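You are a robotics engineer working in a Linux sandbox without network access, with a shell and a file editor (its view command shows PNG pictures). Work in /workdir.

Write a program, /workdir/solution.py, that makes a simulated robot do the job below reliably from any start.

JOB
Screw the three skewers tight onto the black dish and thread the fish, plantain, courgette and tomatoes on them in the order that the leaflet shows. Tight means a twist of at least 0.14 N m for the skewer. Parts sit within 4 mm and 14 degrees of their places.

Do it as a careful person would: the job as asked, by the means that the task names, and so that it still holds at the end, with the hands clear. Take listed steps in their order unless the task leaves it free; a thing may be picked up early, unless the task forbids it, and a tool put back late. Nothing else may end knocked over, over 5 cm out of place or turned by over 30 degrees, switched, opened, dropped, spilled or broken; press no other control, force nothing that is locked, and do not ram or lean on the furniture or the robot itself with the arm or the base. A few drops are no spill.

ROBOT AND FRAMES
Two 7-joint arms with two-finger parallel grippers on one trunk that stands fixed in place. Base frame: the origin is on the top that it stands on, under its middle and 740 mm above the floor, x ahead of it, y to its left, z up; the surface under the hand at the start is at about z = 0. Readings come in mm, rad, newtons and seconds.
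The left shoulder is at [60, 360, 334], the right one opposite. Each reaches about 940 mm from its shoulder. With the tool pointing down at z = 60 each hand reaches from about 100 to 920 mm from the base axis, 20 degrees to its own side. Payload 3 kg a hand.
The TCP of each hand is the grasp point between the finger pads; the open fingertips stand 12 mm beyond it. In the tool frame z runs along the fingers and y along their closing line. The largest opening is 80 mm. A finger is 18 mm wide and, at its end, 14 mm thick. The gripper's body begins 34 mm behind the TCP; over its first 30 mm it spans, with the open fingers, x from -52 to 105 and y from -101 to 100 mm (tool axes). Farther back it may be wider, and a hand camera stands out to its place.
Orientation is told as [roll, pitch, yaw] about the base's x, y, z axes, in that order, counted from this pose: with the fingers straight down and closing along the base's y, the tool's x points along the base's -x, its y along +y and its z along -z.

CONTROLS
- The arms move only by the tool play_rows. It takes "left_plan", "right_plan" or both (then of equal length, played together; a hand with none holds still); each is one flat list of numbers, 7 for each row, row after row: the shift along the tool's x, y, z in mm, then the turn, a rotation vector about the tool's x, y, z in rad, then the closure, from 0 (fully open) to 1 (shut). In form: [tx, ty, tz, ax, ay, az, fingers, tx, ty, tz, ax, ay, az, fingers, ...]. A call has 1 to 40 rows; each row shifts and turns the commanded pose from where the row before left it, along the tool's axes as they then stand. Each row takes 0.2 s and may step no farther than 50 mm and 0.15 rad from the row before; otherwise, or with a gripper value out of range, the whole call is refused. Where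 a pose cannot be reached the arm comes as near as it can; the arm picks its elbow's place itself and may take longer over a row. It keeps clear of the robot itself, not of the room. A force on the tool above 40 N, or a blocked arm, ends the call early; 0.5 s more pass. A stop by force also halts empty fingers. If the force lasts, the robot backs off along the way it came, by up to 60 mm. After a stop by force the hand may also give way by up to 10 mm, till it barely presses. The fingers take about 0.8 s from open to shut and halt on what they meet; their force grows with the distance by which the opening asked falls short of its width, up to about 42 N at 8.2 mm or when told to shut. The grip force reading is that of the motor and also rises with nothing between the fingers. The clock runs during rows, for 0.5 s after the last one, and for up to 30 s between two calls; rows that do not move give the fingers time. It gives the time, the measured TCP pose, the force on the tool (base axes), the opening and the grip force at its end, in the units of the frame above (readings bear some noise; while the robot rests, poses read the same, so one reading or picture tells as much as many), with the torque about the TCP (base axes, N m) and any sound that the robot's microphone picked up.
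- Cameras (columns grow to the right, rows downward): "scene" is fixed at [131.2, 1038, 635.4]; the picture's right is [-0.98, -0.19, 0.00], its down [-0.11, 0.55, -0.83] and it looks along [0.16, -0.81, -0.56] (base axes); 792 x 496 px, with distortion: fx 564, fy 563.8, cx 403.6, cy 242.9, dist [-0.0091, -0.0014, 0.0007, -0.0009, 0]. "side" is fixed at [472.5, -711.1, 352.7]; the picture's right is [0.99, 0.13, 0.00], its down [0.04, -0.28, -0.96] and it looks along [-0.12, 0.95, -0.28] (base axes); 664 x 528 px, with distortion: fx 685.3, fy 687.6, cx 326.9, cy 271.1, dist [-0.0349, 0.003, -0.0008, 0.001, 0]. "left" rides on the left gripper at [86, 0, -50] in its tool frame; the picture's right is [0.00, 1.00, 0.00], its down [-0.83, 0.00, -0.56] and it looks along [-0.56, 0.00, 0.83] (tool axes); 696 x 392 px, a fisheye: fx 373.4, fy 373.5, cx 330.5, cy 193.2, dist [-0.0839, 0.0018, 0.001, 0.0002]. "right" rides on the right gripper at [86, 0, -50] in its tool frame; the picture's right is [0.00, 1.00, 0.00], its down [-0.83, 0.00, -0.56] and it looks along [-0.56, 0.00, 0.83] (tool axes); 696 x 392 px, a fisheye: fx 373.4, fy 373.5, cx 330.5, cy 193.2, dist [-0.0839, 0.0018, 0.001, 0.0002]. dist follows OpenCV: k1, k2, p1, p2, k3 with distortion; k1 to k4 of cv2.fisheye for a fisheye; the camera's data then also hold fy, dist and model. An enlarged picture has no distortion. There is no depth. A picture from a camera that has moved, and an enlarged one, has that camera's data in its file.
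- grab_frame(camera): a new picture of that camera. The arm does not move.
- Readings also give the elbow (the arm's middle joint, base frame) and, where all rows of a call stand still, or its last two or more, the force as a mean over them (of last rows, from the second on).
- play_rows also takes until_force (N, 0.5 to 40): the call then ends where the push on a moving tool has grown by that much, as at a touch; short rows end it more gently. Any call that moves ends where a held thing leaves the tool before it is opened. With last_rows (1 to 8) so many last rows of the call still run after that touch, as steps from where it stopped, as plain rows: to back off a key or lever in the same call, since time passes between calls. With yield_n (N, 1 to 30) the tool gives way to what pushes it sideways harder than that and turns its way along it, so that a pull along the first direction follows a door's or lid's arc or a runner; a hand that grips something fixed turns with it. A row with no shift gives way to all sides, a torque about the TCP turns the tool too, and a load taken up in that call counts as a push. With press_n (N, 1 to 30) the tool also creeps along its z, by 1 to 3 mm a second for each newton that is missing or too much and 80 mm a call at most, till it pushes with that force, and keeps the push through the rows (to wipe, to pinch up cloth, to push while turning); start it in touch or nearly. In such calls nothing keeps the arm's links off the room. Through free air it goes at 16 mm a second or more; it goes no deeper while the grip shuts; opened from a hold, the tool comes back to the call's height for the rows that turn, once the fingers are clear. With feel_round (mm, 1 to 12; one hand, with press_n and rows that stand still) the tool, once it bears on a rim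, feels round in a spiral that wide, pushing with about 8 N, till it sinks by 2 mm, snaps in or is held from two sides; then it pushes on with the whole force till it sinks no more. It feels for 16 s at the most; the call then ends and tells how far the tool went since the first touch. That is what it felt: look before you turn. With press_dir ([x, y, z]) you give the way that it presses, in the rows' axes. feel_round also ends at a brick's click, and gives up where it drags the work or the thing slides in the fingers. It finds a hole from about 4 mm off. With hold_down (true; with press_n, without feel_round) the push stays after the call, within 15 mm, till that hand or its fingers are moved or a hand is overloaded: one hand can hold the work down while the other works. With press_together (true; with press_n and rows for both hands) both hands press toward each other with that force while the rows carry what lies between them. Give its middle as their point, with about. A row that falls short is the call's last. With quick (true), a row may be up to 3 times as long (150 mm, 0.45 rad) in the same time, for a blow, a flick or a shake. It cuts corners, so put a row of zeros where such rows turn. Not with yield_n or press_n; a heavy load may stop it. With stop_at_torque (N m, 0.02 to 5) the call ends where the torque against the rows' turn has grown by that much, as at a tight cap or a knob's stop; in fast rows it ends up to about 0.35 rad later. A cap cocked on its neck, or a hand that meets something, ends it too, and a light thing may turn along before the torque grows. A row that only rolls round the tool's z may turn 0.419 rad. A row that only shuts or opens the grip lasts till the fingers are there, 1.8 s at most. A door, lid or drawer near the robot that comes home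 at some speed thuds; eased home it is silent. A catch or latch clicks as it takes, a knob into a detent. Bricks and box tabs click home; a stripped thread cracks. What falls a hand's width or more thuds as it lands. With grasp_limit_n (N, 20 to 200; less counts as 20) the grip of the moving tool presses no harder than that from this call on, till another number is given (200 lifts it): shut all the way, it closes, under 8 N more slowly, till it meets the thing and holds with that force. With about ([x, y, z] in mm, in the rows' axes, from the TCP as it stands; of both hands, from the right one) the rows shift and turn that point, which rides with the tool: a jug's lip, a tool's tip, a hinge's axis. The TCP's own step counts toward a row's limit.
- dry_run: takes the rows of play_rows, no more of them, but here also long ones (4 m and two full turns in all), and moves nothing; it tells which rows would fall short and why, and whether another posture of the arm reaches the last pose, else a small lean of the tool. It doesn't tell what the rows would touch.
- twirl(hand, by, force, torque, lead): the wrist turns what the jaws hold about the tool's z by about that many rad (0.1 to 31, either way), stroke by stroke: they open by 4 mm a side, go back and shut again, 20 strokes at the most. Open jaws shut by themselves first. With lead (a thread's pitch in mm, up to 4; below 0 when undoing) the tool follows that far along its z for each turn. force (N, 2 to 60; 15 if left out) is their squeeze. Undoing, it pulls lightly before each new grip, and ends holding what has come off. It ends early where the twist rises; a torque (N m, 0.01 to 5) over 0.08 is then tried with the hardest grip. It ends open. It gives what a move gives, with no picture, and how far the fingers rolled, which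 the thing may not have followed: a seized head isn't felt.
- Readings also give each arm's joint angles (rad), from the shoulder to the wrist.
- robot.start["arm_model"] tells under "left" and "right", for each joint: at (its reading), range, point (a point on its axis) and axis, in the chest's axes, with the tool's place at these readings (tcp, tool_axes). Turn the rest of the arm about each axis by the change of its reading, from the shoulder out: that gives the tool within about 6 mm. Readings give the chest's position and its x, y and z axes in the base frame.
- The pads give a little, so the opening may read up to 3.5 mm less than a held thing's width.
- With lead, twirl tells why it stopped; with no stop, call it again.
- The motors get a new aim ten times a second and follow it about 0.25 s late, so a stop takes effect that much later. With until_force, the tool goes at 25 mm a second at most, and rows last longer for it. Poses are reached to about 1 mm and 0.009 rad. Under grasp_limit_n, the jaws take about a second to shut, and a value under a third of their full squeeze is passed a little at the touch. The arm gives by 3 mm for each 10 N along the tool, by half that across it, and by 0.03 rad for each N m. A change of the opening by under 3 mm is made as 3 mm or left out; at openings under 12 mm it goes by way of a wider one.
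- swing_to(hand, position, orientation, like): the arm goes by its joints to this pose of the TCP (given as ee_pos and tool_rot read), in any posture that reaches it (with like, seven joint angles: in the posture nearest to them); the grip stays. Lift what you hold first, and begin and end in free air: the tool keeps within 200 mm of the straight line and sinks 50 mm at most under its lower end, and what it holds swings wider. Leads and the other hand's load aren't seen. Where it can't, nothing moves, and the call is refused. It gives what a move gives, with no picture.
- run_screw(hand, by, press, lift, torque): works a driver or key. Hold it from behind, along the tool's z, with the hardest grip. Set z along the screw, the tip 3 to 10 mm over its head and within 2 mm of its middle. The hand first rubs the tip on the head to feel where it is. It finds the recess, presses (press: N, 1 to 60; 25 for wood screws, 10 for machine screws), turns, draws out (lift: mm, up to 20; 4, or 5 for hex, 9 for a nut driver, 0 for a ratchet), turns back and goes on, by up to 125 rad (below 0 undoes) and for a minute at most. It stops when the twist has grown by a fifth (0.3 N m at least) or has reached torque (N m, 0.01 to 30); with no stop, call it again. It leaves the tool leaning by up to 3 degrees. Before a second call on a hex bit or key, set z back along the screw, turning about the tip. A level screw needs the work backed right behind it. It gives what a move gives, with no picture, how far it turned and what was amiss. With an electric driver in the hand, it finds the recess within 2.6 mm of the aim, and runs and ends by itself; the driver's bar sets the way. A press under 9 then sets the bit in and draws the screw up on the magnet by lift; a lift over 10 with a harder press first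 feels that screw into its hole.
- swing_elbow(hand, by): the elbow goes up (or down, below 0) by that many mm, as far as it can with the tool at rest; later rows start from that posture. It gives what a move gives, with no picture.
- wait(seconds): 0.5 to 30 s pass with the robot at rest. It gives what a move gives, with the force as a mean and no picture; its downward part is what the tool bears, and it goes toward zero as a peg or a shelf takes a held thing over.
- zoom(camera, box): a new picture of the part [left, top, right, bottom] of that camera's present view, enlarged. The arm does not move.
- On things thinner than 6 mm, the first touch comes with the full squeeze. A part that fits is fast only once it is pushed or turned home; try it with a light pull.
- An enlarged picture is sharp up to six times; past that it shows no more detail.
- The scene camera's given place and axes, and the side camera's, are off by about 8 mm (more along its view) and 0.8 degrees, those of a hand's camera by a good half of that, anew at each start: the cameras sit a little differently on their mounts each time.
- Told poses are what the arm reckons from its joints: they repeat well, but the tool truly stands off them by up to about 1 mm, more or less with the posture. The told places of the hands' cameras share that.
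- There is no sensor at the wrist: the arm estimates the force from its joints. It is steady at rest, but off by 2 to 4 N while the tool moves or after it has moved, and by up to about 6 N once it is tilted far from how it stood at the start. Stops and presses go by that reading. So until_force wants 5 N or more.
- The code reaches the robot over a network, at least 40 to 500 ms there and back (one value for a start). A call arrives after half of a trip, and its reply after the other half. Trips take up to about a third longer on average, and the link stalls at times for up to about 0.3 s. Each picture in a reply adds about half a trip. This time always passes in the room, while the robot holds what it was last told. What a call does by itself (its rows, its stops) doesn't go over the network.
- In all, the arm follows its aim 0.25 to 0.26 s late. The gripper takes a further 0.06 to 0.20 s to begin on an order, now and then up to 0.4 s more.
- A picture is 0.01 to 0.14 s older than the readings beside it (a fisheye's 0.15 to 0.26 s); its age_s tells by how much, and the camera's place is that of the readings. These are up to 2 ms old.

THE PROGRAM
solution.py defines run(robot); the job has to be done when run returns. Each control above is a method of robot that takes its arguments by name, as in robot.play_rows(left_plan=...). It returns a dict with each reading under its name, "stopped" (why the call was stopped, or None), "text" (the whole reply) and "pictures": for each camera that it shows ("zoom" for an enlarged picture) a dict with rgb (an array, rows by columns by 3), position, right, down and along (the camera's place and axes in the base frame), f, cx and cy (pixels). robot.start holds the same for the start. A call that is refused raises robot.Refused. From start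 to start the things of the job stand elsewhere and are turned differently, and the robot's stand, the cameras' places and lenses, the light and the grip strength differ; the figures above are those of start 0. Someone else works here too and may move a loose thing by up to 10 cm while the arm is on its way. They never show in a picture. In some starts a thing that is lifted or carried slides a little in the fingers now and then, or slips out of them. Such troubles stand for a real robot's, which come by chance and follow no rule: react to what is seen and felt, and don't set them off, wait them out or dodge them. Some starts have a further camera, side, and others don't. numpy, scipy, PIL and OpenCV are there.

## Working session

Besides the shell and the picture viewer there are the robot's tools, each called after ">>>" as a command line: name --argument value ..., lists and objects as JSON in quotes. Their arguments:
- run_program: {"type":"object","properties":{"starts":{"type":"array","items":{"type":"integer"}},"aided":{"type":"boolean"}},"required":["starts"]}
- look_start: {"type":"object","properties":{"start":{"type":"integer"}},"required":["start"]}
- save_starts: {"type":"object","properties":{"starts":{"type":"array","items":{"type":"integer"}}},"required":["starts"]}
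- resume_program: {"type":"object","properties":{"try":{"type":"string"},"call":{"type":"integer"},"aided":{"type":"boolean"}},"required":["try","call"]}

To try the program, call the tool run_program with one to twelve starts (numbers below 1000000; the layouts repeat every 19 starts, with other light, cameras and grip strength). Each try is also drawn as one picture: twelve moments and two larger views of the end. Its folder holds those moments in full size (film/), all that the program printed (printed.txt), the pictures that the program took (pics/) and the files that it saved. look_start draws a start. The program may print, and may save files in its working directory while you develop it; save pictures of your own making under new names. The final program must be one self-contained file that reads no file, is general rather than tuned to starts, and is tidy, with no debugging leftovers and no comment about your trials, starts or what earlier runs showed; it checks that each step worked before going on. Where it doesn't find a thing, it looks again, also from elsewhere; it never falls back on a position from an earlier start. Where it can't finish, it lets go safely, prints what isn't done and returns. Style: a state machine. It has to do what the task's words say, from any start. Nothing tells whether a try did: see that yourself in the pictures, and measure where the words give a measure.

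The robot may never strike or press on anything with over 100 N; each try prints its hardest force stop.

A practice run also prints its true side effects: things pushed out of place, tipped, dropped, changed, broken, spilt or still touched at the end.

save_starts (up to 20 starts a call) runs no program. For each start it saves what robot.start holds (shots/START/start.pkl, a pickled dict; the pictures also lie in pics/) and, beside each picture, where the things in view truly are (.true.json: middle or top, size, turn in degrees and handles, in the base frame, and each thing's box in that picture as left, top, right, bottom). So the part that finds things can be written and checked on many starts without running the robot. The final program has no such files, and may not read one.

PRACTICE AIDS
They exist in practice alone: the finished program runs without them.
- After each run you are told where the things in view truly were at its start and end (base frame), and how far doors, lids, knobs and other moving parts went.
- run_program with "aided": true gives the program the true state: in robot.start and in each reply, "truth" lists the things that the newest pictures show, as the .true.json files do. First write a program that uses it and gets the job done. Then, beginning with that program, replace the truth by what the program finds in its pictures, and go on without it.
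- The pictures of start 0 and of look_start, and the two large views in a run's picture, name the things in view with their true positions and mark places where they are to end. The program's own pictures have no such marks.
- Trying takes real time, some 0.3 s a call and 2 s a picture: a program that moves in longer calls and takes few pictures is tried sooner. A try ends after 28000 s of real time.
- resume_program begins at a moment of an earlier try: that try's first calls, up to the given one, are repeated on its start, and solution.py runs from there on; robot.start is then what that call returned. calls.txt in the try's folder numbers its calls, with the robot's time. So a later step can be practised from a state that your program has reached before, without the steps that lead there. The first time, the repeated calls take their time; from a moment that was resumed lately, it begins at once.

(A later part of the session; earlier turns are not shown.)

```bash
cd /workdir; cat src/00_head.txt src/a_base.py src/e_arm.py src/f_scene.py
```

```text
"""Screws three skewers onto the black dish and threads the food on them as the leaflet shows.

Lengths are in mm, angles in rad, places in the robot's base frame. Things are found by their
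colours in the hand cameras' pictures, and measured by fitting their shapes to their outlines.
"""
import itertools
import re

import cv2
import numpy as np
from scipy import ndimage
from scipy.spatial.transform import Rotation

UP = np.array([0.0, 0.0, 1.0])
AROUND = np.linspace(0, 2 * np.pi, 40, endpoint=False)
TOOL_DOWN = np.diag([-1.0, 1.0, -1.0])
ELBOW_UP = (0, 1, 3, 4, 5, 6)  # the joints that move; the third stays at 0
DRAWN_IN = (-0.87, 0, 2.56, 0, 1.45)  # joints 2 to 6 with the hand high and near the shoulder


def turn(axis, angle):
    """Rotation matrix about a unit axis, or about 'x', 'y' or 'z'."""
    x, y, z = np.eye(3)["xyz".index(axis)] if isinstance(axis, str) else axis
    k = np.array([[0, -z, y], [z, 0, -x], [-y, x, 0]])
    return np.eye(3) + np.sin(angle) * k + (1 - np.cos(angle)) * k @ k


def rotvec(R):
    return cv2.Rodrigues(np.ascontiguousarray(R))[0].ravel()


def from_rotvec(v):
    return cv2.Rodrigues(np.array(v, float))[0]


def unit(v):
    return np.asarray(v, float) / np.linalg.norm(v)


def hand_axes(yaw, lean=0.0, roll=0.0):
    """Tool axes with the fingers down; a lean above 0 raises the camera's side."""
    return turn("z", yaw) @ turn("x", roll) @ turn("y", lean) @ TOOL_DOWN


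class Kinematics:
    """One arm's joints, from the model that the robot tells."""

    def __init__(self, model, chest):
        self.at = np.array(model["at"])
        self.low, self.high = np.array(model["range"]).T
        self.points = np.array(model["point"]) + chest
        self.axes = np.array([unit(a) for a in model["axis"]])
        self.tcp = np.array(model["tcp"]) + chest
        self.tool = Rotation.from_matrix(np.array(model["tool_axes"]).T).as_matrix()
        self.shoulder = self.points[0]

    def forward(self, q):
        """The tool's place and axes, and each joint's point and axis."""
        R, t = np.eye(3), np.zeros(3)
        points, axes = np.empty((7, 3)), np.empty((7, 3))
        for i in range(7):
            points[i], axes[i] = R @ self.points[i] + t, R @ self.axes[i]
            R = R @ from_rotvec(self.axes[i] * (q[i] - self.at[i]))
            t = points[i] - R @ self.points[i]
        return R @ self.tcp + t, R @ self.tool, points, axes

    def solve(self, p, R, seed, free=range(7), margin=0.06):
        """Joint angles near the seed that reach the pose, or None."""
        q, free = np.array(seed, float), list(free)
        for _ in range(30):
            here, axes_now, points, axes = self.forward(q)
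            error = np.r_[(p - here) / 300, rotvec(R @ axes_now.T)]
            if np.abs(error).max() < 2e-3:
                return q
            J = np.c_[np.cross(axes, here - points) / 300, axes].T[:, free]
            step = J.T @ np.linalg.solve(J @ J.T + 1e-3 * np.eye(6), error)
            q[free] += step * min(1, 0.5 / np.abs(step).max())
            q = np.clip(q, self.low + margin, self.high - margin)
        return None

    def posture(self, p, R):
        """The elbow-up joint angles for a pose, or None."""
        wrist = p - 210 * R[:, 2] - self.shoulder
        if not 170 < np.linalg.norm(wrist) < 790:
            return None
        seed = np.array([np.arctan2(wrist[1], wrist[0]) * self.axes[0, 2], 0.2, 0, 2.0, 0, 1.0, 0])
        left_over = rotvec(self.forward(seed)[1].T @ R)
        seed[6] = left_over[2] * np.sign(self.axes[6] @ self.tool[:, 2])
        middle = (self.low[6] + self.high[6]) / 2
        seed[6] = (seed[6] - middle + np.pi) % (2 * np.pi) - np.pi + middle
        return self.solve(p, R, seed, free=ELBOW_UP, margin=0.12)
from d_things import *

CAMERA = np.array([86.0, 0.0, -50.0])
CAMERA_SIGHT = unit([-0.56, 0.0, 0.83])
HAND_BOXES = [
    [(-21, -102, -46), (21, 102, -34)],  # palm
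    [(-32, -103, -105), (32, 103, -44)],  # body
    [(-53, -45, -95), (-28, 45, -50)],  # box behind the body
    [(69, -14, -73), (106, 14, -34)],  # camera
    [(25, -6, -98), (75, 6, -60)],  # camera stalk
    [(-52, -52, -275), (52, 52, -105)],  # wrist
]
CORNERS = np.array(list(itertools.product((0, 1), repeat=3)))


class Trouble(Exception):
    """A step did not go as it should."""


def finger_boxes(opening):
    """The low and high corners of the fingers' parts, in the tool's frame."""
    inner = opening / 2
    one = np.array([[(-9.5, inner, -12), (9.5, inner + 14.5, 12)], [(-11, inner, -34), (11, inner + 27, -8)]])
    return np.r_[one, np.sort(one * [1, -1, 1], axis=1)]


def hand_boxes(opening):
    return np.r_[finger_boxes(opening), HAND_BOXES]


def corners(boxes):
    return boxes[:, :1] + CORNERS * (boxes[:, 1:] - boxes[:, :1])


class Arm:
    """One arm with its gripper and camera."""

    def __init__(self, robot, side):
        self.robot, self.side = robot, side
        self.outward = 1 if side == "left" else -1
        self.joints = Kinematics(robot.start["arm_model"][side], np.array(robot.start["chest position"]))
        self.reading = robot.start
        self.aim = self.pose()
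        self.closure = 0.0
        self.settled = False
        self.parked = False
        self.mount = np.zeros(6)
        self.swell = 0.0
        self.table = None

    def read(self, name):
        return np.array(self.reading[f"{self.side}_{name}"], float)

    def pose(self):
        return self.read("ee_pos"), Rotation.from_euler("xyz", self.read("tool_rot")).as_matrix() @ TOOL_DOWN

    def call(self, control, **arguments):
        """Runs a control of the robot, and tells why it was stopped, if it was."""
        self.reading = getattr(self.robot, control)(**arguments)
        self.settled = control == "wait"
        if self.reading["stopped"] or control == "twirl" or "press_n" in arguments:
            self.aim = self.pose()
        return self.reading["stopped"]

    def plan(self, rows):
        return {f"{self.side}_plan": [float(x) for row in rows for x in (*row, self.closure)]}

    def rows_to(self, p, R, step):
        start, axes = self.aim
        turning = rotvec(axes.T @ R)
        count = min(40, int(max(np.linalg.norm(p - start), np.linalg.norm(turning) * 250) / step) + 1)
        stages = [axes @ from_rotvec(turning * i / count) for i in range(count)]
        return [np.r_[(p - start) @ stage, turning] / count for stage in stages]

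    def can_move(self, p, R):
        return "every row is in reach" in self.robot.dry_run(**self.plan(self.rows_to(p, R, 40)))["text"]

    def feel(self, p, R, step=3, **options):
        """Goes straight toward a pose, and tells why it stopped short, if it did."""
        plan = self.plan(self.rows_to(p, R, step))
        self.aim = np.array(p, float), R
        return self.call("play_rows", **plan, **options)

    def move(self, p, R, step=35):
        stopped = self.feel(p, R, step)
        if stopped or np.linalg.norm(self.pose()[0] - p) > 6:
            self.aim = self.pose()
            raise Trouble(stopped or "the arm fell short of its aim")

    def rise(self, height, step=35):
        p, R = self.aim
        if p[2] < height - 1:
            self.move(np.r_[p[:2], height], R, step)

    def swing(self, p, R, posture):
        """Goes by the joints to a pose; False where the robot knows no way there."""
        orientation = Rotation.from_matrix(R @ TOOL_DOWN).as_euler("xyz")
        try:
            stopped = self.call(
                "swing_to", hand=self.side, position=p.tolist(), orientation=orientation.tolist(), like=posture.tolist()
            )
        except self.robot.Refused:
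            return False
        self.parked = False
        if stopped:
            raise Trouble(stopped)
        self.aim = p, R
        return True

    def open(self, opening):
        if abs(self.closure - (1 - opening / 80)) > 0.01:
            self.closure = 1 - opening / 80
            self.call("play_rows", **self.plan(np.zeros((1, 6))))

    def shut(self, force):
        """Grips, and gives the opening that is left."""
        self.closure = 1.0
        self.call("play_rows", **self.plan(np.zeros((3, 6))), grasp_limit_n=force)
        return float(self.read("opening"))

    def twirl(self, angle):
        """Spins what the fingers hold; gives how far they rolled, and why they stopped, if they did."""
        stopped = self.call("twirl", hand=self.side, by=angle, force=30, torque=0.2, lead=1.0)
        self.closure = 1 - float(self.read("opening")) / 80
        return float(re.search(r"fingers rolled: (-?[\d.]+)", self.reading["text"])[1]), stopped

    def picture(self):
        if not self.settled:
            self.call("wait", seconds=0.5)
        picture = self.robot.grab_frame(camera=self.side)["pictures"][self.side]
        if self.table is None:
            self.table = table_colour(picture["rgb"])
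        return self.view(picture)

    def enlarged(self, wide, point, radius):
        """A close view round a point that the present wide view shows."""
        height, width = wide.rgb.shape[:2]
        middle = np.clip(wide.pixels(point)[0], 12, [width - 12, height - 12])
        half = max(radius * wide.scale(point), 20)
        extent = np.minimum(half, np.minimum(middle, [width, height] - middle))
        box = [int(x) for x in (*(middle - extent), *(middle + extent))]
        return self.view(self.robot.zoom(camera=self.side, box=box)["pictures"]["zoom"])

    def view(self, picture):
        p, R = self.pose()
        view = View(picture, R, self.mount, self.table)
        padded = finger_boxes(self.read("opening")) + [[-3], [3]]
        view.open = ~np.any([view.cover(p + box @ R.T) for box in corners(padded)], axis=0)
        return view
from e_arm import *

WALL = 750.0
BOARD_TOP = 12.0
STUD_SPACING = 73.5
STUD_TOP = 29.0
NUT_HEIGHT = 18.5
NUT_TOP = 36.5
ROD_LENGTH = 126.5
TIP = NUT_TOP + ROD_LENGTH
GRIP_HEIGHT = ROD_LENGTH - 24
CELL = 4
FLOOR = np.moveaxis(np.mgrid[20:740:CELL, -860:860:CELL], 0, -1).astype(float)


def rounded_box(length, width, radius, z):
    ways = np.linspace(0, 2 * np.pi, 28, endpoint=False) + np.pi / 28
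    ways = np.column_stack([np.cos(ways), np.sin(ways)])
    flat = np.sign(ways) * (np.array([length, width]) / 2 - radius) + radius * ways / np.cos(np.pi / 28)
    return np.c_[flat, np.full(28, z)]


def along(outline, spacing):
    """Points all along a closed outline."""
    sides = zip(outline, np.roll(outline, -1, axis=0))
    return np.vstack([np.linspace(a, b, int(np.linalg.norm(b - a) / spacing) + 1, endpoint=False) for a, b in sides])


def balls(points, radius):
    points = np.reshape(points, (-1, 3))
    return np.c_[points, np.full(len(points), radius)]


def column(x, y, top, radius):
    return balls([(x, y, z) for z in np.arange(0, top, radius / 2)], radius)


DISH_BODY = np.r_[rounded_box(235, 120, 30, 17), rounded_box(229, 117, 27, 0)]
DISH_TAB = np.r_[rounded_box(40, 49, 2, 16), rounded_box(40, 49, 2, 12)] + [121.5, 0, 0]
ROBOT_COLUMNS = np.r_[column(60, 360, 420, 80), column(60, -360, 420, 80), column(0, 0, 800, 50)]


class Thing:
    """A piece of food or a skewer. Its axes are None till it has been seen from near."""

    def __init__(self, kind, centre, axes=None):
        self.kind, self.centre, self.axes = kind, np.array(centre, float), axes
        self.failures = 0

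    def balls(self):
        axes = np.eye(3) if self.axes is None else self.axes
        if self.kind is SKEWER:
            rod = np.outer(np.linspace(0, ROD_LENGTH - 2.5, 32), axes[:, 2])
            return np.r_[balls(self.centre + rod, 2.5), balls(self.centre + ring(8, -4)[::4] @ axes.T, 5)]
        if self.axes is None:
            return balls(self.centre, self.kind.reach + 3)
        return np.r_[balls(self.centre + self.kind.body @ axes.T, 1), balls(self.centre, self.kind.height / 2)]


def resting_pose(glimpses, near):
    """A loose thing's pose, and how well it fits; one that stands upright is put level on the table or a board."""
    kind = glimpses[0].kind
    if kind is SKEWER:
        return adjusted(glimpses, np.r_[near[:2], BOARD_TOP + NUT_HEIGHT], np.eye(3), 5 * np.eye(3)[:2])
    centre, axes, quality = fit_piece(glimpses)
    if axes[2, 2] < np.cos(np.radians(8)):
        return centre, axes, quality
    for height in np.array([0, BOARD_TOP]) + kind.height / 2:
        if abs(centre[2] - height) < 4:
            centre[2] = height
    level = turn("z", np.arctan2(axes[1, 0], axes[0, 0]))
    return adjusted(glimpses, centre, level, 3 * np.eye(3)[:2], [0.1 * UP])[:2] + (quality,)


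class Dish:
    """The dish's middle and the way that its tab points."""

    def __init__(self, x, y, yaw):
        self.numbers = np.array([x, y, yaw])
        self.axes = turn("z", yaw)

    def place(self, points):
        return np.array(points, float) @ self.axes.T + [*self.numbers[:2], 0]

    def stud(self, index, z):
        return self.place([(index - 1) * STUD_SPACING, 0, z])

    def outline(self, view, within):
        """The rim of the black patch, as far as it lies near where the dish's rim should."""
        grown, shrunk = (along(rounded_box(235 + 2 * d, 120 + 2 * d, 30, 12), 20) for d in (within, -within))
        band = view.cover(self.place(grown)) & ~view.cover(self.place(shrunk))
        labels, areas, _ = patches(view.masks["black"], 3)
        patch = np.isin(labels, 1 + np.flatnonzero(areas > 1000 * view.scale(self.stud(1, 0)) ** 2))
        return Outline(view, ndimage.binary_fill_holes(patch), band & view.open, 240)

    def misfit(self, outline, swell):
        """The swell is how many pixels the patch looks larger all round than it is."""
        errors = np.minimum(outline.misfit(self.place(DISH_BODY)), outline.misfit(self.place(DISH_TAB)))
        return errors - swell / outline.view.scale(self.stud(1, 0))

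    def balls(self):
        rim = np.r_[along(rounded_box(230, 115, 28, 15), 4), along(DISH_TAB[:28], 4) - [0, 0, 2]]
        bottom = [(x, y, 2) for x in range(-104, 105, 8) for y in range(-48, 49, 8)]
        return np.r_[balls(self.place(rim), 2.5), balls(self.place(bottom), 4)]

    def refitted(self, views, swell, within):
        """The dish as the views show it, and how well they agree on it."""
        outlines = [o for o in (self.outline(view, within) for view in views) if len(o.pixels) > 100]
        if not outlines:
            return self, 0.0

        def misfit(numbers):
            return np.concatenate([Dish(*numbers).misfit(outline, swell) for outline in outlines])

        numbers = fit(misfit, self.numbers, [8, 8, 0.08])
        return Dish(*numbers), agreement(misfit(numbers))


class Post:
    """One of the dish's studs with what stands on it."""

    def __init__(self, index, recipe):
        self.index, self.recipe = index, recipe
        self.has_skewer = self.screwed = self.tight = False
        self.threaded = 0

    def level(self, count):
        """The height of the top of so many pieces."""
        return NUT_TOP + sum(kind.height for kind in self.recipe[:count])

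    def balls(self, dish):
        parts = [balls(dish.stud(self.index, 0) + ring(9, 13)[::4], 5), balls(dish.stud(self.index, 25), 4)]
        if self.has_skewer:
            parts.append(Thing(SKEWER, dish.stud(self.index, NUT_TOP + 4 * (not self.screwed))).balls())
        for n, kind in enumerate(self.recipe[: self.threaded]):
            parts.append(Thing(kind, dish.stud(self.index, self.level(n) + kind.height / 2), dish.axes).balls())
        return np.vstack(parts)


def votes(views, names, z):
    """For each cell of the table, how many views show one of these materials at this height over it."""
    cells = np.c_[FLOOR.reshape(-1, 2), np.full(FLOOR.size // 2, z)]
    total = sum(view.sample(np.any([view.masks[n] for n in names], axis=0) & view.open, cells) * 1 for view in views)
    return total.reshape(FLOOR.shape[:2])


def largest(cells, thinnest):
    labels, areas, _ = patches(cells, thinnest / CELL)
    return labels == 1 + areas.argmax() if len(areas) else labels > 0


def rectangle(cells):
    return cv2.minAreaRect(np.float32(FLOOR[cells]))


class Scene:
    """What is known of the table and the things on it."""

    def __init__(self, recipes):
        self.posts = [Post(index, recipe) for index, recipe in enumerate(recipes)]
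        self.dish = None
        self.loose = []
        self.furniture = ROBOT_COLUMNS
        self.table = self.bare = self.wood = self.leaflet = np.zeros(FLOOR.shape[:2], bool)

    def map_table(self, views):
        """Finds the bare table, the boards and the leaflet."""
        self.bare = patches(votes(views, ["table"], 0) > 0, 5)[0] > 0
        self.table = self.hull(largest(self.bare, 20), box=True)
        boards = [self.hull(self.showing(views, name, BOARD_TOP), box=True) for name in ("orange", "blue")]
        self.wood = boards[0]
        covered = self.table & ~np.any([self.bare, self.showing(views, "black", 15), *boards], axis=0)
        covered = ndimage.binary_opening(covered & (FLOOR[..., 0] > 400), np.ones((15, 15)))
        self.leaflet = self.hull(largest(covered, 20))
        ramp = np.minimum(np.cumsum(self.leaflet, axis=0) * CELL * 2 - CELL, 280)
        tops = np.where(self.leaflet, ramp, BOARD_TOP - 1)
        cells = self.leaflet | np.any(boards, axis=0)
        self.furniture = np.r_[ROBOT_COLUMNS, balls(np.c_[FLOOR[cells], tops[cells]], 1.5)]

    def showing(self, views, name, z):
        """The largest stretch of the table where most views show this material at this height."""
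        others = [other for other in ("table", "black", "grey", "blue") if other != name]
        cells = ndimage.binary_fill_holes(votes(views, [name], z) > votes(views, others, z))
        return largest(cells & self.table, 50)

    @staticmethod
    def hull(cells, box=False):
        """The cells within the convex hull of some cells, or within the smallest rectangle round them."""
        points = np.int32(np.argwhere(cells)[:, ::-1])
        filled = np.zeros(cells.shape, np.uint8)
        if len(points):
            outline = cv2.boxPoints(cv2.minAreaRect(points)).round() if box else cv2.convexHull(points)
            cv2.fillConvexPoly(filled, np.int32(outline), 1)
        return filled > 0

    @staticmethod
    def within(cells, point):
        i, j = np.round((point[:2] - FLOOR[0, 0]) / CELL).astype(int)
        return 0 <= i < cells.shape[0] and 0 <= j < cells.shape[1] and cells[i, j]

    def find_dish(self, views, swell=0.0):
        """The dish as the views show it anywhere on the table, or None."""
        cells = self.showing(views, "black", 15)
        if cells.sum() * CELL**2 < 15000:
            return None
        middle, (length, width), degrees = rectangle(cells)
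        yaw = np.radians(degrees + 90 * (width > length))
        guesses = [Dish(*(middle - 9 * turn("z", a)[:2, 0]), a) for a in (yaw, yaw + np.pi)]
        if self.dish:
            guesses = [max(guesses, key=lambda guess: guess.axes[:, 0] @ self.dish.axes[:, 0])]
        return max((guess.refitted(views, swell, 28) for guess in guesses), key=lambda found: found[1])[0]

    def sightings(self, view, kind):
        """Where a wide view shows patches of the colour and size of a loose thing of this kind."""
        stacks = [self.dish.stud(p.index, z) for p in self.posts if p.threaded for z in range(45, 135, 15)]
        labels, areas, middles = patches(view.masks[kind.seed] & view.open, 3)
        places = []
        for label, (area, pixel) in enumerate(zip(areas, middles), 1):
            place = view.at_height(pixel, 30 if kind is SKEWER else 20)[0]
            sight, scale = unit(place - view.eye), view.scale(place)
            if not (sight[2] < -0.6 and kind.reach**2 * 0.35 < area / scale**2 < kind.reach**2 * 4.5):
                continue
            spread = np.linalg.norm(np.argwhere(labels == label)[:, ::-1] - pixel, axis=1).max() / scale
            allowed = self.wood if kind is SKEWER else self.table & ~self.leaflet
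            threaded = any(np.linalg.norm(np.cross(point - view.eye, sight)) < 24 for point in stacks)
            if spread < kind.reach + 12 and self.within(allowed, place) and not threaded:
                places.append(place)
        return places

    def find_things(self, views):
        """Lists the loose things anew: of each kind as many as are still wanted, the most often seen."""
        self.loose = []
        for kind in (SKEWER, *KINDS):
            seen = [(place, view.eye) for view in views for place in self.sightings(view, kind)]
            seen.sort(key=lambda pair: unit(pair[0] - pair[1])[2])
            groups = []
            for place, eye in seen:
                group = next((g for g in groups if np.linalg.norm(g[0] - place) < 25), None)
                groups.append([place]) if group is None else group.append(place)
            groups.sort(key=len, reverse=True)
            self.loose += [Thing(kind, group[0]) for group in groups[: self.wanted(kind)]]

    def wanted(self, kind):
        if kind is SKEWER:
            return sum(not post.has_skewer for post in self.posts)
        return sum(post.recipe[post.threaded :].count(kind) for post in self.posts)

    def follow(self, view):
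        """Notes where a wide view shows that things have been moved; gives where it shows each."""
        shown = {}
        for kind in (SKEWER, *KINDS):
            things = [thing for thing in self.loose if thing.kind is kind]
            places = self.sightings(view, kind) if things else []
            pairs = sorted(
                (np.linalg.norm((thing.centre - place)[:2]), i, j)
                for (i, thing), (j, place) in itertools.product(enumerate(things), enumerate(places))
            )
            taken = []
            for distance, i, j in pairs:
                thing = things[i]
                if thing in shown or j in taken or distance > 140:
                    continue
                if distance > 15:
                    if not view.sample(view.open, thing.centre)[0]:
                        continue
                    thing.centre, thing.axes = places[j], None
                shown[thing] = places[j]
                taken.append(j)
        return shown

    def obstacles(self, *without):
        """Everything that a hand must keep off, as balls."""
        parts = [self.furniture] + [thing.balls() for thing in self.loose if thing not in without]
        if self.dish:
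            parts += [self.dish.balls()] + [post.balls(self.dish) for post in self.posts if post not in without]
        return np.vstack(parts)
```

```bash
cd /workdir; cat src/g_plan.py src/dev.py
```

```text
from f_scene import *

CRUISE = 235.0
CRUISE_GAP = 15.0
LEAST_GAP = 2.5
LEANS = np.radians([0, 15, 30, 45, 55, -15, -30, -45, -60, -75, 65, 75, 90])
YAWS = np.arange(24) * np.pi / 12


def clearance(obstacles, p, R, boxes):
    """How far the boxes of a hand at this pose keep from the obstacles, up to 25 mm."""
    local = (obstacles[:, :3] - p) @ R
    slack = obstacles[:, 3:] + 25
    near = ((local > boxes[:, 0].min(axis=0) - slack) & (local < boxes[:, 1].max(axis=0) + slack)).all(axis=1)
    outside = np.maximum(np.maximum(boxes[:, 0] - local[near, None], local[near, None] - boxes[:, 1]), 0)
    return (np.linalg.norm(outside, axis=2) - obstacles[near, 3:]).min(initial=25)


def gap(obstacles, p, R, boxes):
    """The clearance with the table and the wall counted in; the table's height is known best."""
    placed = corners(boxes).reshape(-1, 3) @ R.T + p
    return min(clearance(obstacles, p, R, boxes), 2 * placed[:, 2].min(), WALL + 25 - placed[:, 0].max())


def arm_gap(arm, obstacles, posture):
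    """How far the forearm and the wrist keep from the wall and the obstacles."""
    points = arm.joints.forward(posture)[2]
    links = np.linspace(points[3], points[4], 4)[1:]
    others = obstacles[len(ROBOT_COLUMNS) :]
    nearest = np.linalg.norm(links[:, None] - others[:, :3], axis=2).min(initial=200)
    return min(nearest, WALL + 25 - links[:, 0].max()) - 75


def around(obstacles, point, radius):
    """The robot's columns and the other obstacles near a point of the table."""
    near = np.linalg.norm(obstacles[:, :2] - point[:2], axis=1) < radius
    near[: len(ROBOT_COLUMNS)] = True
    return obstacles[near]


def cruise(held):
    """The height at which a hand, with what it holds, passes over the skewers."""
    return CRUISE + 95 * (held is not None and held.kind is SKEWER)


class Descent:
    """A hand's way down: from the top straight down to where it is ready, and on to its end."""

    def __init__(self, arm, p, R, opening, back=45 * UP, held=None, drawback=0.0):
        self.arm, self.p, self.R, self.opening = arm, p, R, opening
        self.held, self.drawback = held, drawback
        self.ready = p + back
        self.top = np.r_[self.ready[:2], cruise(held)]
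        self.posture = None

    def possible(self, obstacles):
        """Whether the whole way is within reach and free."""
        joints, boxes = self.arm.joints, hand_boxes(self.opening)
        self.posture = posture = joints.posture(self.top, self.R)
        for p in np.linspace(self.top, self.p, 4):
            posture = None if posture is None else joints.solve(p, self.R, posture, free=ELBOW_UP, margin=0.1)
            if posture is None or arm_gap(self.arm, obstacles, posture) < 5:
                return False
        way = np.r_[np.linspace(self.p, self.ready, 6), np.linspace(self.ready, self.top, 12)[1:]]
        gaps = [gap(obstacles, p, self.R, boxes) for p in way]
        return min(gaps) >= LEAST_GAP and gaps[-1] > CRUISE_GAP

    def cost(self, obstacles):
        """Low for an upright hand with room round it, a relaxed wrist and a middling reach."""
        boxes = hand_boxes(self.opening)
        room = gap(obstacles, self.p, self.R, boxes)
        if room < LEAST_GAP:
            return np.inf
        lowest = self.p[2] + (corners(boxes) @ self.R[2]).min()
        beside = clearance(obstacles[obstacles[:, 2] + obstacles[:, 3] > lowest], self.p, self.R, boxes)
        out = self.p - 210 * self.R[:, 2] - self.arm.joints.shoulder
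        twist = np.arccos(np.clip(-unit(out[:2]) @ unit(self.R[:2, 0] + 1e-6), -1, 1))
        lean = np.arccos(np.clip(-self.R[2, 2], -1, 1))
        cramped = 0.2 * max(0, 12 - beside) + 0.1 * max(0, 5 - room)
        return cramped + 1.5 * lean + 0.1 * twist + abs(np.linalg.norm(out) - 450) / 400 + self.drawback


def usable(descents, obstacles):
    """Those of the descents that are possible, the best first."""
    descents = list(descents)
    if descents:
        obstacles = around(obstacles, descents[0].p, 400)
        nearby = around(obstacles, descents[0].p, 230)
        costs = [descent.cost(nearby) for descent in descents]
        yield from (descents[i] for i in np.argsort(costs) if costs[i] < np.inf and descents[i].possible(obstacles))


def free(arm, obstacles, posture, boxes):
    p, R = arm.joints.forward(posture)[:2]
    return gap(obstacles, p, R, boxes) > CRUISE_GAP - 3 and arm_gap(arm, obstacles, posture) > 0


def routes(arm, obstacles, goal, boxes):
    """The postures on each free way to the goal: straight there, or drawn in so as not to sweep wide."""
    start = arm.read("joint angles")
    drawn_in = [np.r_[a, DRAWN_IN, b] for a, b in np.linspace(start, goal, 3)[:, [0, 6]]]
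    for stops in ([goal], [drawn_in[1], goal], [drawn_in[0], goal], [drawn_in[2], goal], [*drawn_in[::2], goal]):
        way = np.vstack([np.linspace(a, b, 9)[1:] for a, b in zip([start, *stops], stops)])[::-1]
        if all(free(arm, obstacles, q, boxes) for q in way):
            yield stops


def viewpoint(target, R, shift=0.0):
    """The TCP's place from which the camera looks at the target, or by the shift beside it."""
    sight = R @ CAMERA_SIGHT
    p = target - R @ CAMERA + shift * R[:, 1]
    return p + sight * (CRUISE - p[2]) / sight[2]


def look_poses(arm, obstacles, target, earlier, wish=None):
    """Poses for a look at the target, from the best down; each differs from the earlier sights."""
    here, options = arm.aim, []
    for yaw, lean in itertools.product(YAWS[::2], np.radians([34, 17, 0, 50, 62])):
        R = hand_axes(yaw, lean)
        p, sight = viewpoint(target, R), R @ CAMERA_SIGHT
        apart = min([np.arccos(min(1, sight @ other)) for other in earlier], default=1)
        offsets = obstacles[:, :3] - target
        in_line = (offsets @ -sight > 40) & (np.linalg.norm(np.cross(offsets, sight), axis=1) < obstacles[:, 3] + 22)
        cost = np.linalg.norm(p - here[0]) / 400 + np.linalg.norm(rotvec(here[1].T @ R)) / 3
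        cost += 2 * in_line.any() + 5 * max(0, 0.55 - apart) + (0 if earlier else 8 * (1 + sight[2]))
        cost += 0 if wish is None else 4 * (sight @ wish)
        options.append((cost, p, R))
    for _, p, R in sorted(options, key=lambda option: option[0]):
        yield p, R


def taking(arm, thing, axes, p, R, **options):
    """The descent that takes a thing, and the thing as the tool's frame will have it."""
    held = Thing(thing.kind, (thing.centre - p) @ R, R.T @ axes)
    return Descent(arm, p, R, thing.kind.opening, held=held, **options)


def grasps(arm, thing):
    """Ways to take a skewer near its tip, or a piece of food across its hole."""
    kind = thing.kind
    if kind is SKEWER:
        p = thing.centre + GRIP_HEIGHT * thing.axes[:, 2]
        for spin, lean in itertools.product(YAWS, LEANS[:5]):
            yield taking(arm, thing, thing.axes, p, thing.axes @ hand_axes(spin, lean))
        return
    lifts = (0, 2) if kind is TOMATO else (3, 6, 9)
    spins = YAWS[::6] if kind is FISH else YAWS
    for axes, spin, lean in itertools.product((thing.axes, thing.axes @ turn("y", np.pi)), spins, LEANS):
        R = axes @ hand_axes(spin, lean)
        if axes[2, 2] > -0.5 and R[2, 2] < -0.55 and R[2, 0] > -0.3:
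            up = unit(UP - R[2, 1] * R[:, 1])
            for lift in lifts:
                yield taking(arm, thing, axes, thing.centre + lift * up, R, back=-45 * R[:, 2], drawback=lift / 30)


def carrying(arm, held, centre, axes, **options):
    """The descent that brings what the hand holds to this pose."""
    R = axes @ held.axes.T
    return Descent(arm, centre - R @ held.centre, R, held.kind.opening, held=held, **options)


def deliveries(arm, held, dish, post):
    """The descents that bring what the hand holds onto a stud or a skewer, turned as the leaflet shows."""
    kind = held.kind
    if not -0.3 < np.arctan2(held.axes[0, 2], -held.axes[2, 2]) < 1.05:
        return []
    spins = {FISH: [0], PLANTAIN: np.arange(5) * 0.4 * np.pi}.get(kind, YAWS)
    poses = [dish.axes @ turn("z", spin) for spin in spins]
    if kind is SKEWER:
        return [carrying(arm, held, dish.stud(post.index, NUT_TOP), axes, back=22 * UP) for axes in poses]
    depth = 29 - held.centre @ held.axes[:, 2]
    back = (depth + kind.height / 2 + 12) * UP
    return [carrying(arm, held, dish.stud(post.index, TIP - depth), axes, back=back) for axes in poses]


def free_spots(scene, obstacles):
    """Places on the bare table with room for a hand, the roomiest and most central first."""
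    taken = ~scene.bare
    for i, j in np.round((obstacles[:, :2] - FLOOR[0, 0]) / CELL).astype(int):
        if 0 <= i < taken.shape[0] and 0 <= j < taken.shape[1]:
            taken[i, j] = True
    room = ndimage.distance_transform_edt(~taken) * CELL
    worth = np.minimum(room, 70) - np.linalg.norm((FLOOR - [380, 0]) * [1.5, 1], axis=2) / 12
    worth[room < 36] = -np.inf
    spots = []
    while len(spots) < 8 and np.isfinite(worth.max()):
        spots.append(FLOOR[np.unravel_index(worth.argmax(), worth.shape)])
        worth[np.linalg.norm(FLOOR - spots[-1], axis=2) < 90] = -np.inf
    return spots


def set_downs(arm, held, spot):
    """The descents that stand the held piece on a spot, upright or so nearly that it will fall upright."""
    tilts = [0, 0.2, -0.2] if held.kind is TOMATO else [0, 0.25, -0.25, 0.5, -0.5]
    for yaw, tilt in itertools.product(YAWS[::2], tilts):
        axes = turn("z", yaw) @ held.axes.T @ turn("y", tilt) @ held.axes
        lowest = (held.kind.body @ axes.T)[:, 2].min()
        yield carrying(arm, held, np.r_[spot, 0.5 - lowest], axes, drawback=3 * abs(tilt))


def rod_grasps(arm, dish, post):
    """Ways to take a skewer on its stud with the hand upright, so that the wrist can spin it."""
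    return [Descent(arm, dish.stud(post.index, NUT_TOP + GRIP_HEIGHT + 3), hand_axes(yaw), 40) for yaw in YAWS]


def nut_grasps(arm, dish, post):
    """Ways to take the nut with the hand leaning so that the rod passes beside palm and camera."""
    for yaw, roll in itertools.product(YAWS, np.radians([7, -7])):
        R = hand_axes(dish.numbers[2] + yaw, np.radians(40), roll)
        yield Descent(arm, dish.stud(post.index, NUT_TOP + 0.5), R, 40, 25 * UP)
# ---- development hooks
import pickle,time as _t,os,glob,sys as _sys
RESUME=None
np.set_printoptions(suppress=True,precision=2,linewidth=200)
D=dict(time=0,truth=[],shots=[],state='',n=0,job=None)
def _kind(n): return {k.name:k for k in (*KINDS,SKEWER)}[n]
class _P(pickle.Pickler):
    def persistent_id(s,o):
        if isinstance(o,Kind): return ('kind',o.name)
        if isinstance(o,Proxy): return ('robot',)
        if isinstance(o,type) and o.__name__ in('Job','Arm','Scene','Dish','Post','Thing','Descent','Kinematics'): return ('class',o.__name__)
        if isinstance(o,dict) and 'pictures' in o: return ('reading',{k:v for k,v in o.items() if k not in('pictures','truth')})
class _U(pickle.Unpickler):
    def persistent_load(s,p): return _kind(p[1]) if p[0]=='kind' else D['robot'] if p[0]=='robot' else globals()[p[1]] if p[0]=='class' else p[1]
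_L=open('log.txt','a')
_print=print
def print(*a,**k): _print(*a,file=_L,flush=True); _print(*a) if not str(a[0]).startswith(('  ','==')) else None
def log(*a): print('  ',*a)
class Proxy:
    def __init__(s,r): s.r=r; s.start=r.start; s.Refused=r.Refused
    def __getattr__(s,n):
        def f(**k):
            D['n']+=1
            try: r=getattr(s.r,n)(**k)
            except s.Refused as e: log('REFUSED',n,str(e)[:80],np.round(k.get('position',0))); raise
            D['time']=r.get('time',D['time'])
            if r.get('pictures'):
                T=r.get('truth') or []; D['truth']=T['things'] if isinstance(T,dict) else T
            h=k.get('hand') or ('left' if 'left_plan' in k else 'right')
            extra=[l for l in r['text'].split('\n') if not l.startswith(('left','right','chest','time','stopped'))] if n in('twirl','play_rows','swing_to','wait') else []
            if r.get('stopped') or any(extra) or any(x in k for x in('until_force','stop_at_torque','grasp_limit_n','press_n')):
                log('#%d'%D['n'],n,{a:b for a,b in k.items() if a in('until_force','stop_at_torque','grasp_limit_n','press_n')},r[h+'_ee_pos'],'F',r[h+'_force'],'Tz',r[h+'_ft_torque'][2],'op',r[h+'_opening'],r[h+'_gripper_force'],(r['stopped'] or '')[:110].replace('the force on the tool changed by as much as was asked; the commanded pose now lies on the row','TOUCH'),' | '.join(extra)[:300])
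            return r
        return f
def truth_of(kind,c):
    T=[t for t in D['truth'] if kind.name in t['name'] and t['size'][0]<60]
    if not T: return ''
    def cen(t): return np.array(t['centre'],float)-([0,0,54] if kind is SKEWER else 0)
    t=min(T,key=lambda t:np.linalg.norm(cen(t)-c)); return 'err %s tilt %s yaw %s'%((c-cen(t)).round(1),t['tilt'],t['yaw'])
def _pose(A): return 'tilt %.0f yaw %.0f'%(np.degrees(np.arccos(min(1,A[2,2]))),np.degrees(np.arctan2(A[1,0],A[0,0])))
_adj=adjusted
def adjusted(g,c,A,*a,**k):
    r=_adj(g,c,A,*a,**k); who=_sys._getframe(1).f_code.co_name
    if who not in('fit_piece','<listcomp>'): log(who,g[0].kind.name,r[0].round(1),'d',(r[0]-c).round(1),_pose(r[1]),'q %.2f'%r[2],'||',truth_of(g[0].kind,r[0]))
    return r
_fp=fit_piece
def fit_piece(g):
    r=_fp(g); log('fit',len(g),r[0].round(1),_pose(r[1]),'q %.2f'%r[2],'||',truth_of(g[0].kind,r[0])); return r
_rf=Dish.refitted
def _refitted(s,*a):
    d,q=_rf(s,*a); log('dish',d.numbers.round(3),'d',(d.numbers-s.numbers).round(2),'q %.2f'%q); return d,q
Dish.refitted=_refitted
_cal=Job.calibrate
def _calibrate(s,arm,v):
    _cal(s,arm,v); log('calibrated',arm.side,arm.mount[:3],np.degrees(arm.mount[3:]),'swell %.2f'%arm.swell,s.scene.dish.numbers,[(t['centre'],t['yaw']) for t in D['truth'] if 'dish' in t['name']])
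Job.calibrate=_calibrate
_beg=Job.begin
def _begin(s,d):
    r=_beg(s,d)
    if r: d=s.descent; log('descent',d.arm.side,d.p.round(),'yaw %.0f lean %.0f roll %.0f'%(np.degrees(np.arctan2(-d.R[0,1],d.R[1,1])),np.degrees(np.arcsin(d.R[2,0])),np.degrees(np.arcsin(d.R[2,1]))),d.held and (d.held.centre.round(1),d.held.axes[:,2].round(2)))
    else: log('no descent')
    return r
Job.begin=_begin
_view=Arm.view
def _v(s,pic):
    v=_view(s,pic); j=D['job']; q={k:x for k,x in pic.items() if k!='rgb'}; q['png']=cv2.imencode('.png',pic['rgb'])[1]
    D['shots'].append(dict(state=D['state'],n=D['n'],hand=s.side,pic=q,p=s.pose()[0],R=s.pose()[1],mount=s.mount,T=s.table,swell=s.swell,opening=float(s.read('opening')),truth=D['truth'],kind=j.thing and j.thing.kind.name,
        thing=j.thing and (j.thing.centre,j.thing.axes),held=j.held and (j.held.centre,j.held.axes),dish=j.scene.dish and j.scene.dish.numbers,post=j.post and (j.post.index,j.post.threaded)))
    return v
Arm.view=_v
def peek(s,tag):
    if not D['truth']: return
    D['robot'].grab_frame(camera='scene'); log('TRUTH',tag,[(t['centre'],t['yaw'],t['tilt']) for t in D['truth'] if np.linalg.norm(np.array(t['centre'][:2])-s.scene.dish.stud(s.post.index,0)[:2])<25])
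_tw=Arm.twirl
def _twirl(s,a):
    r=_tw(s,a); peek(D['job'],'twirl'); return r
Arm.twirl=_twirl
def _wrap(name):
    f=getattr(Job,name)
    def g(s):
        D['state']=name
        with open('st_%04d_%s.pkl'%(D['n'],name),'wb') as o: _P(o).dump(s)
        print('== #%d t=%.0f cpu=%.0f %s %s %s'%(D['n'],D['time'],_t.process_time(),name,s.arm.side,(s.thing.kind.name,s.thing.centre.round(),s.post.index) if s.thing else ''),flush=True)
        r=f(s)
        if name in('tighten','inspect'): peek(s,name)
        if name=='survey': log([(t.kind.name[:4],*t.centre[:2].round().astype(int).tolist()) for t in s.scene.loose])
        return r
    g.__name__=name; setattr(Job,name,g)
for _n in [n for n in 'start survey choose locate pick carry align set_down seat screw tighten thread inspect recover finish report push_down raise_skewer review'.split() if hasattr(Job,n)]: _wrap(_n)
def run(robot):
    D['robot']=robot=Proxy(robot)
    try:
        if RESUME:
            job=_U(open(RESUME,'rb')).load(); n,state=os.path.basename(RESUME)[3:-4].split('_',1); D['n']=int(n)
        else: job,state=Job(robot),'start'
        D['job']=job; job.run(getattr(job,state))
    finally: pickle.dump(D['shots'],open('shots.pkl','wb'))
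```

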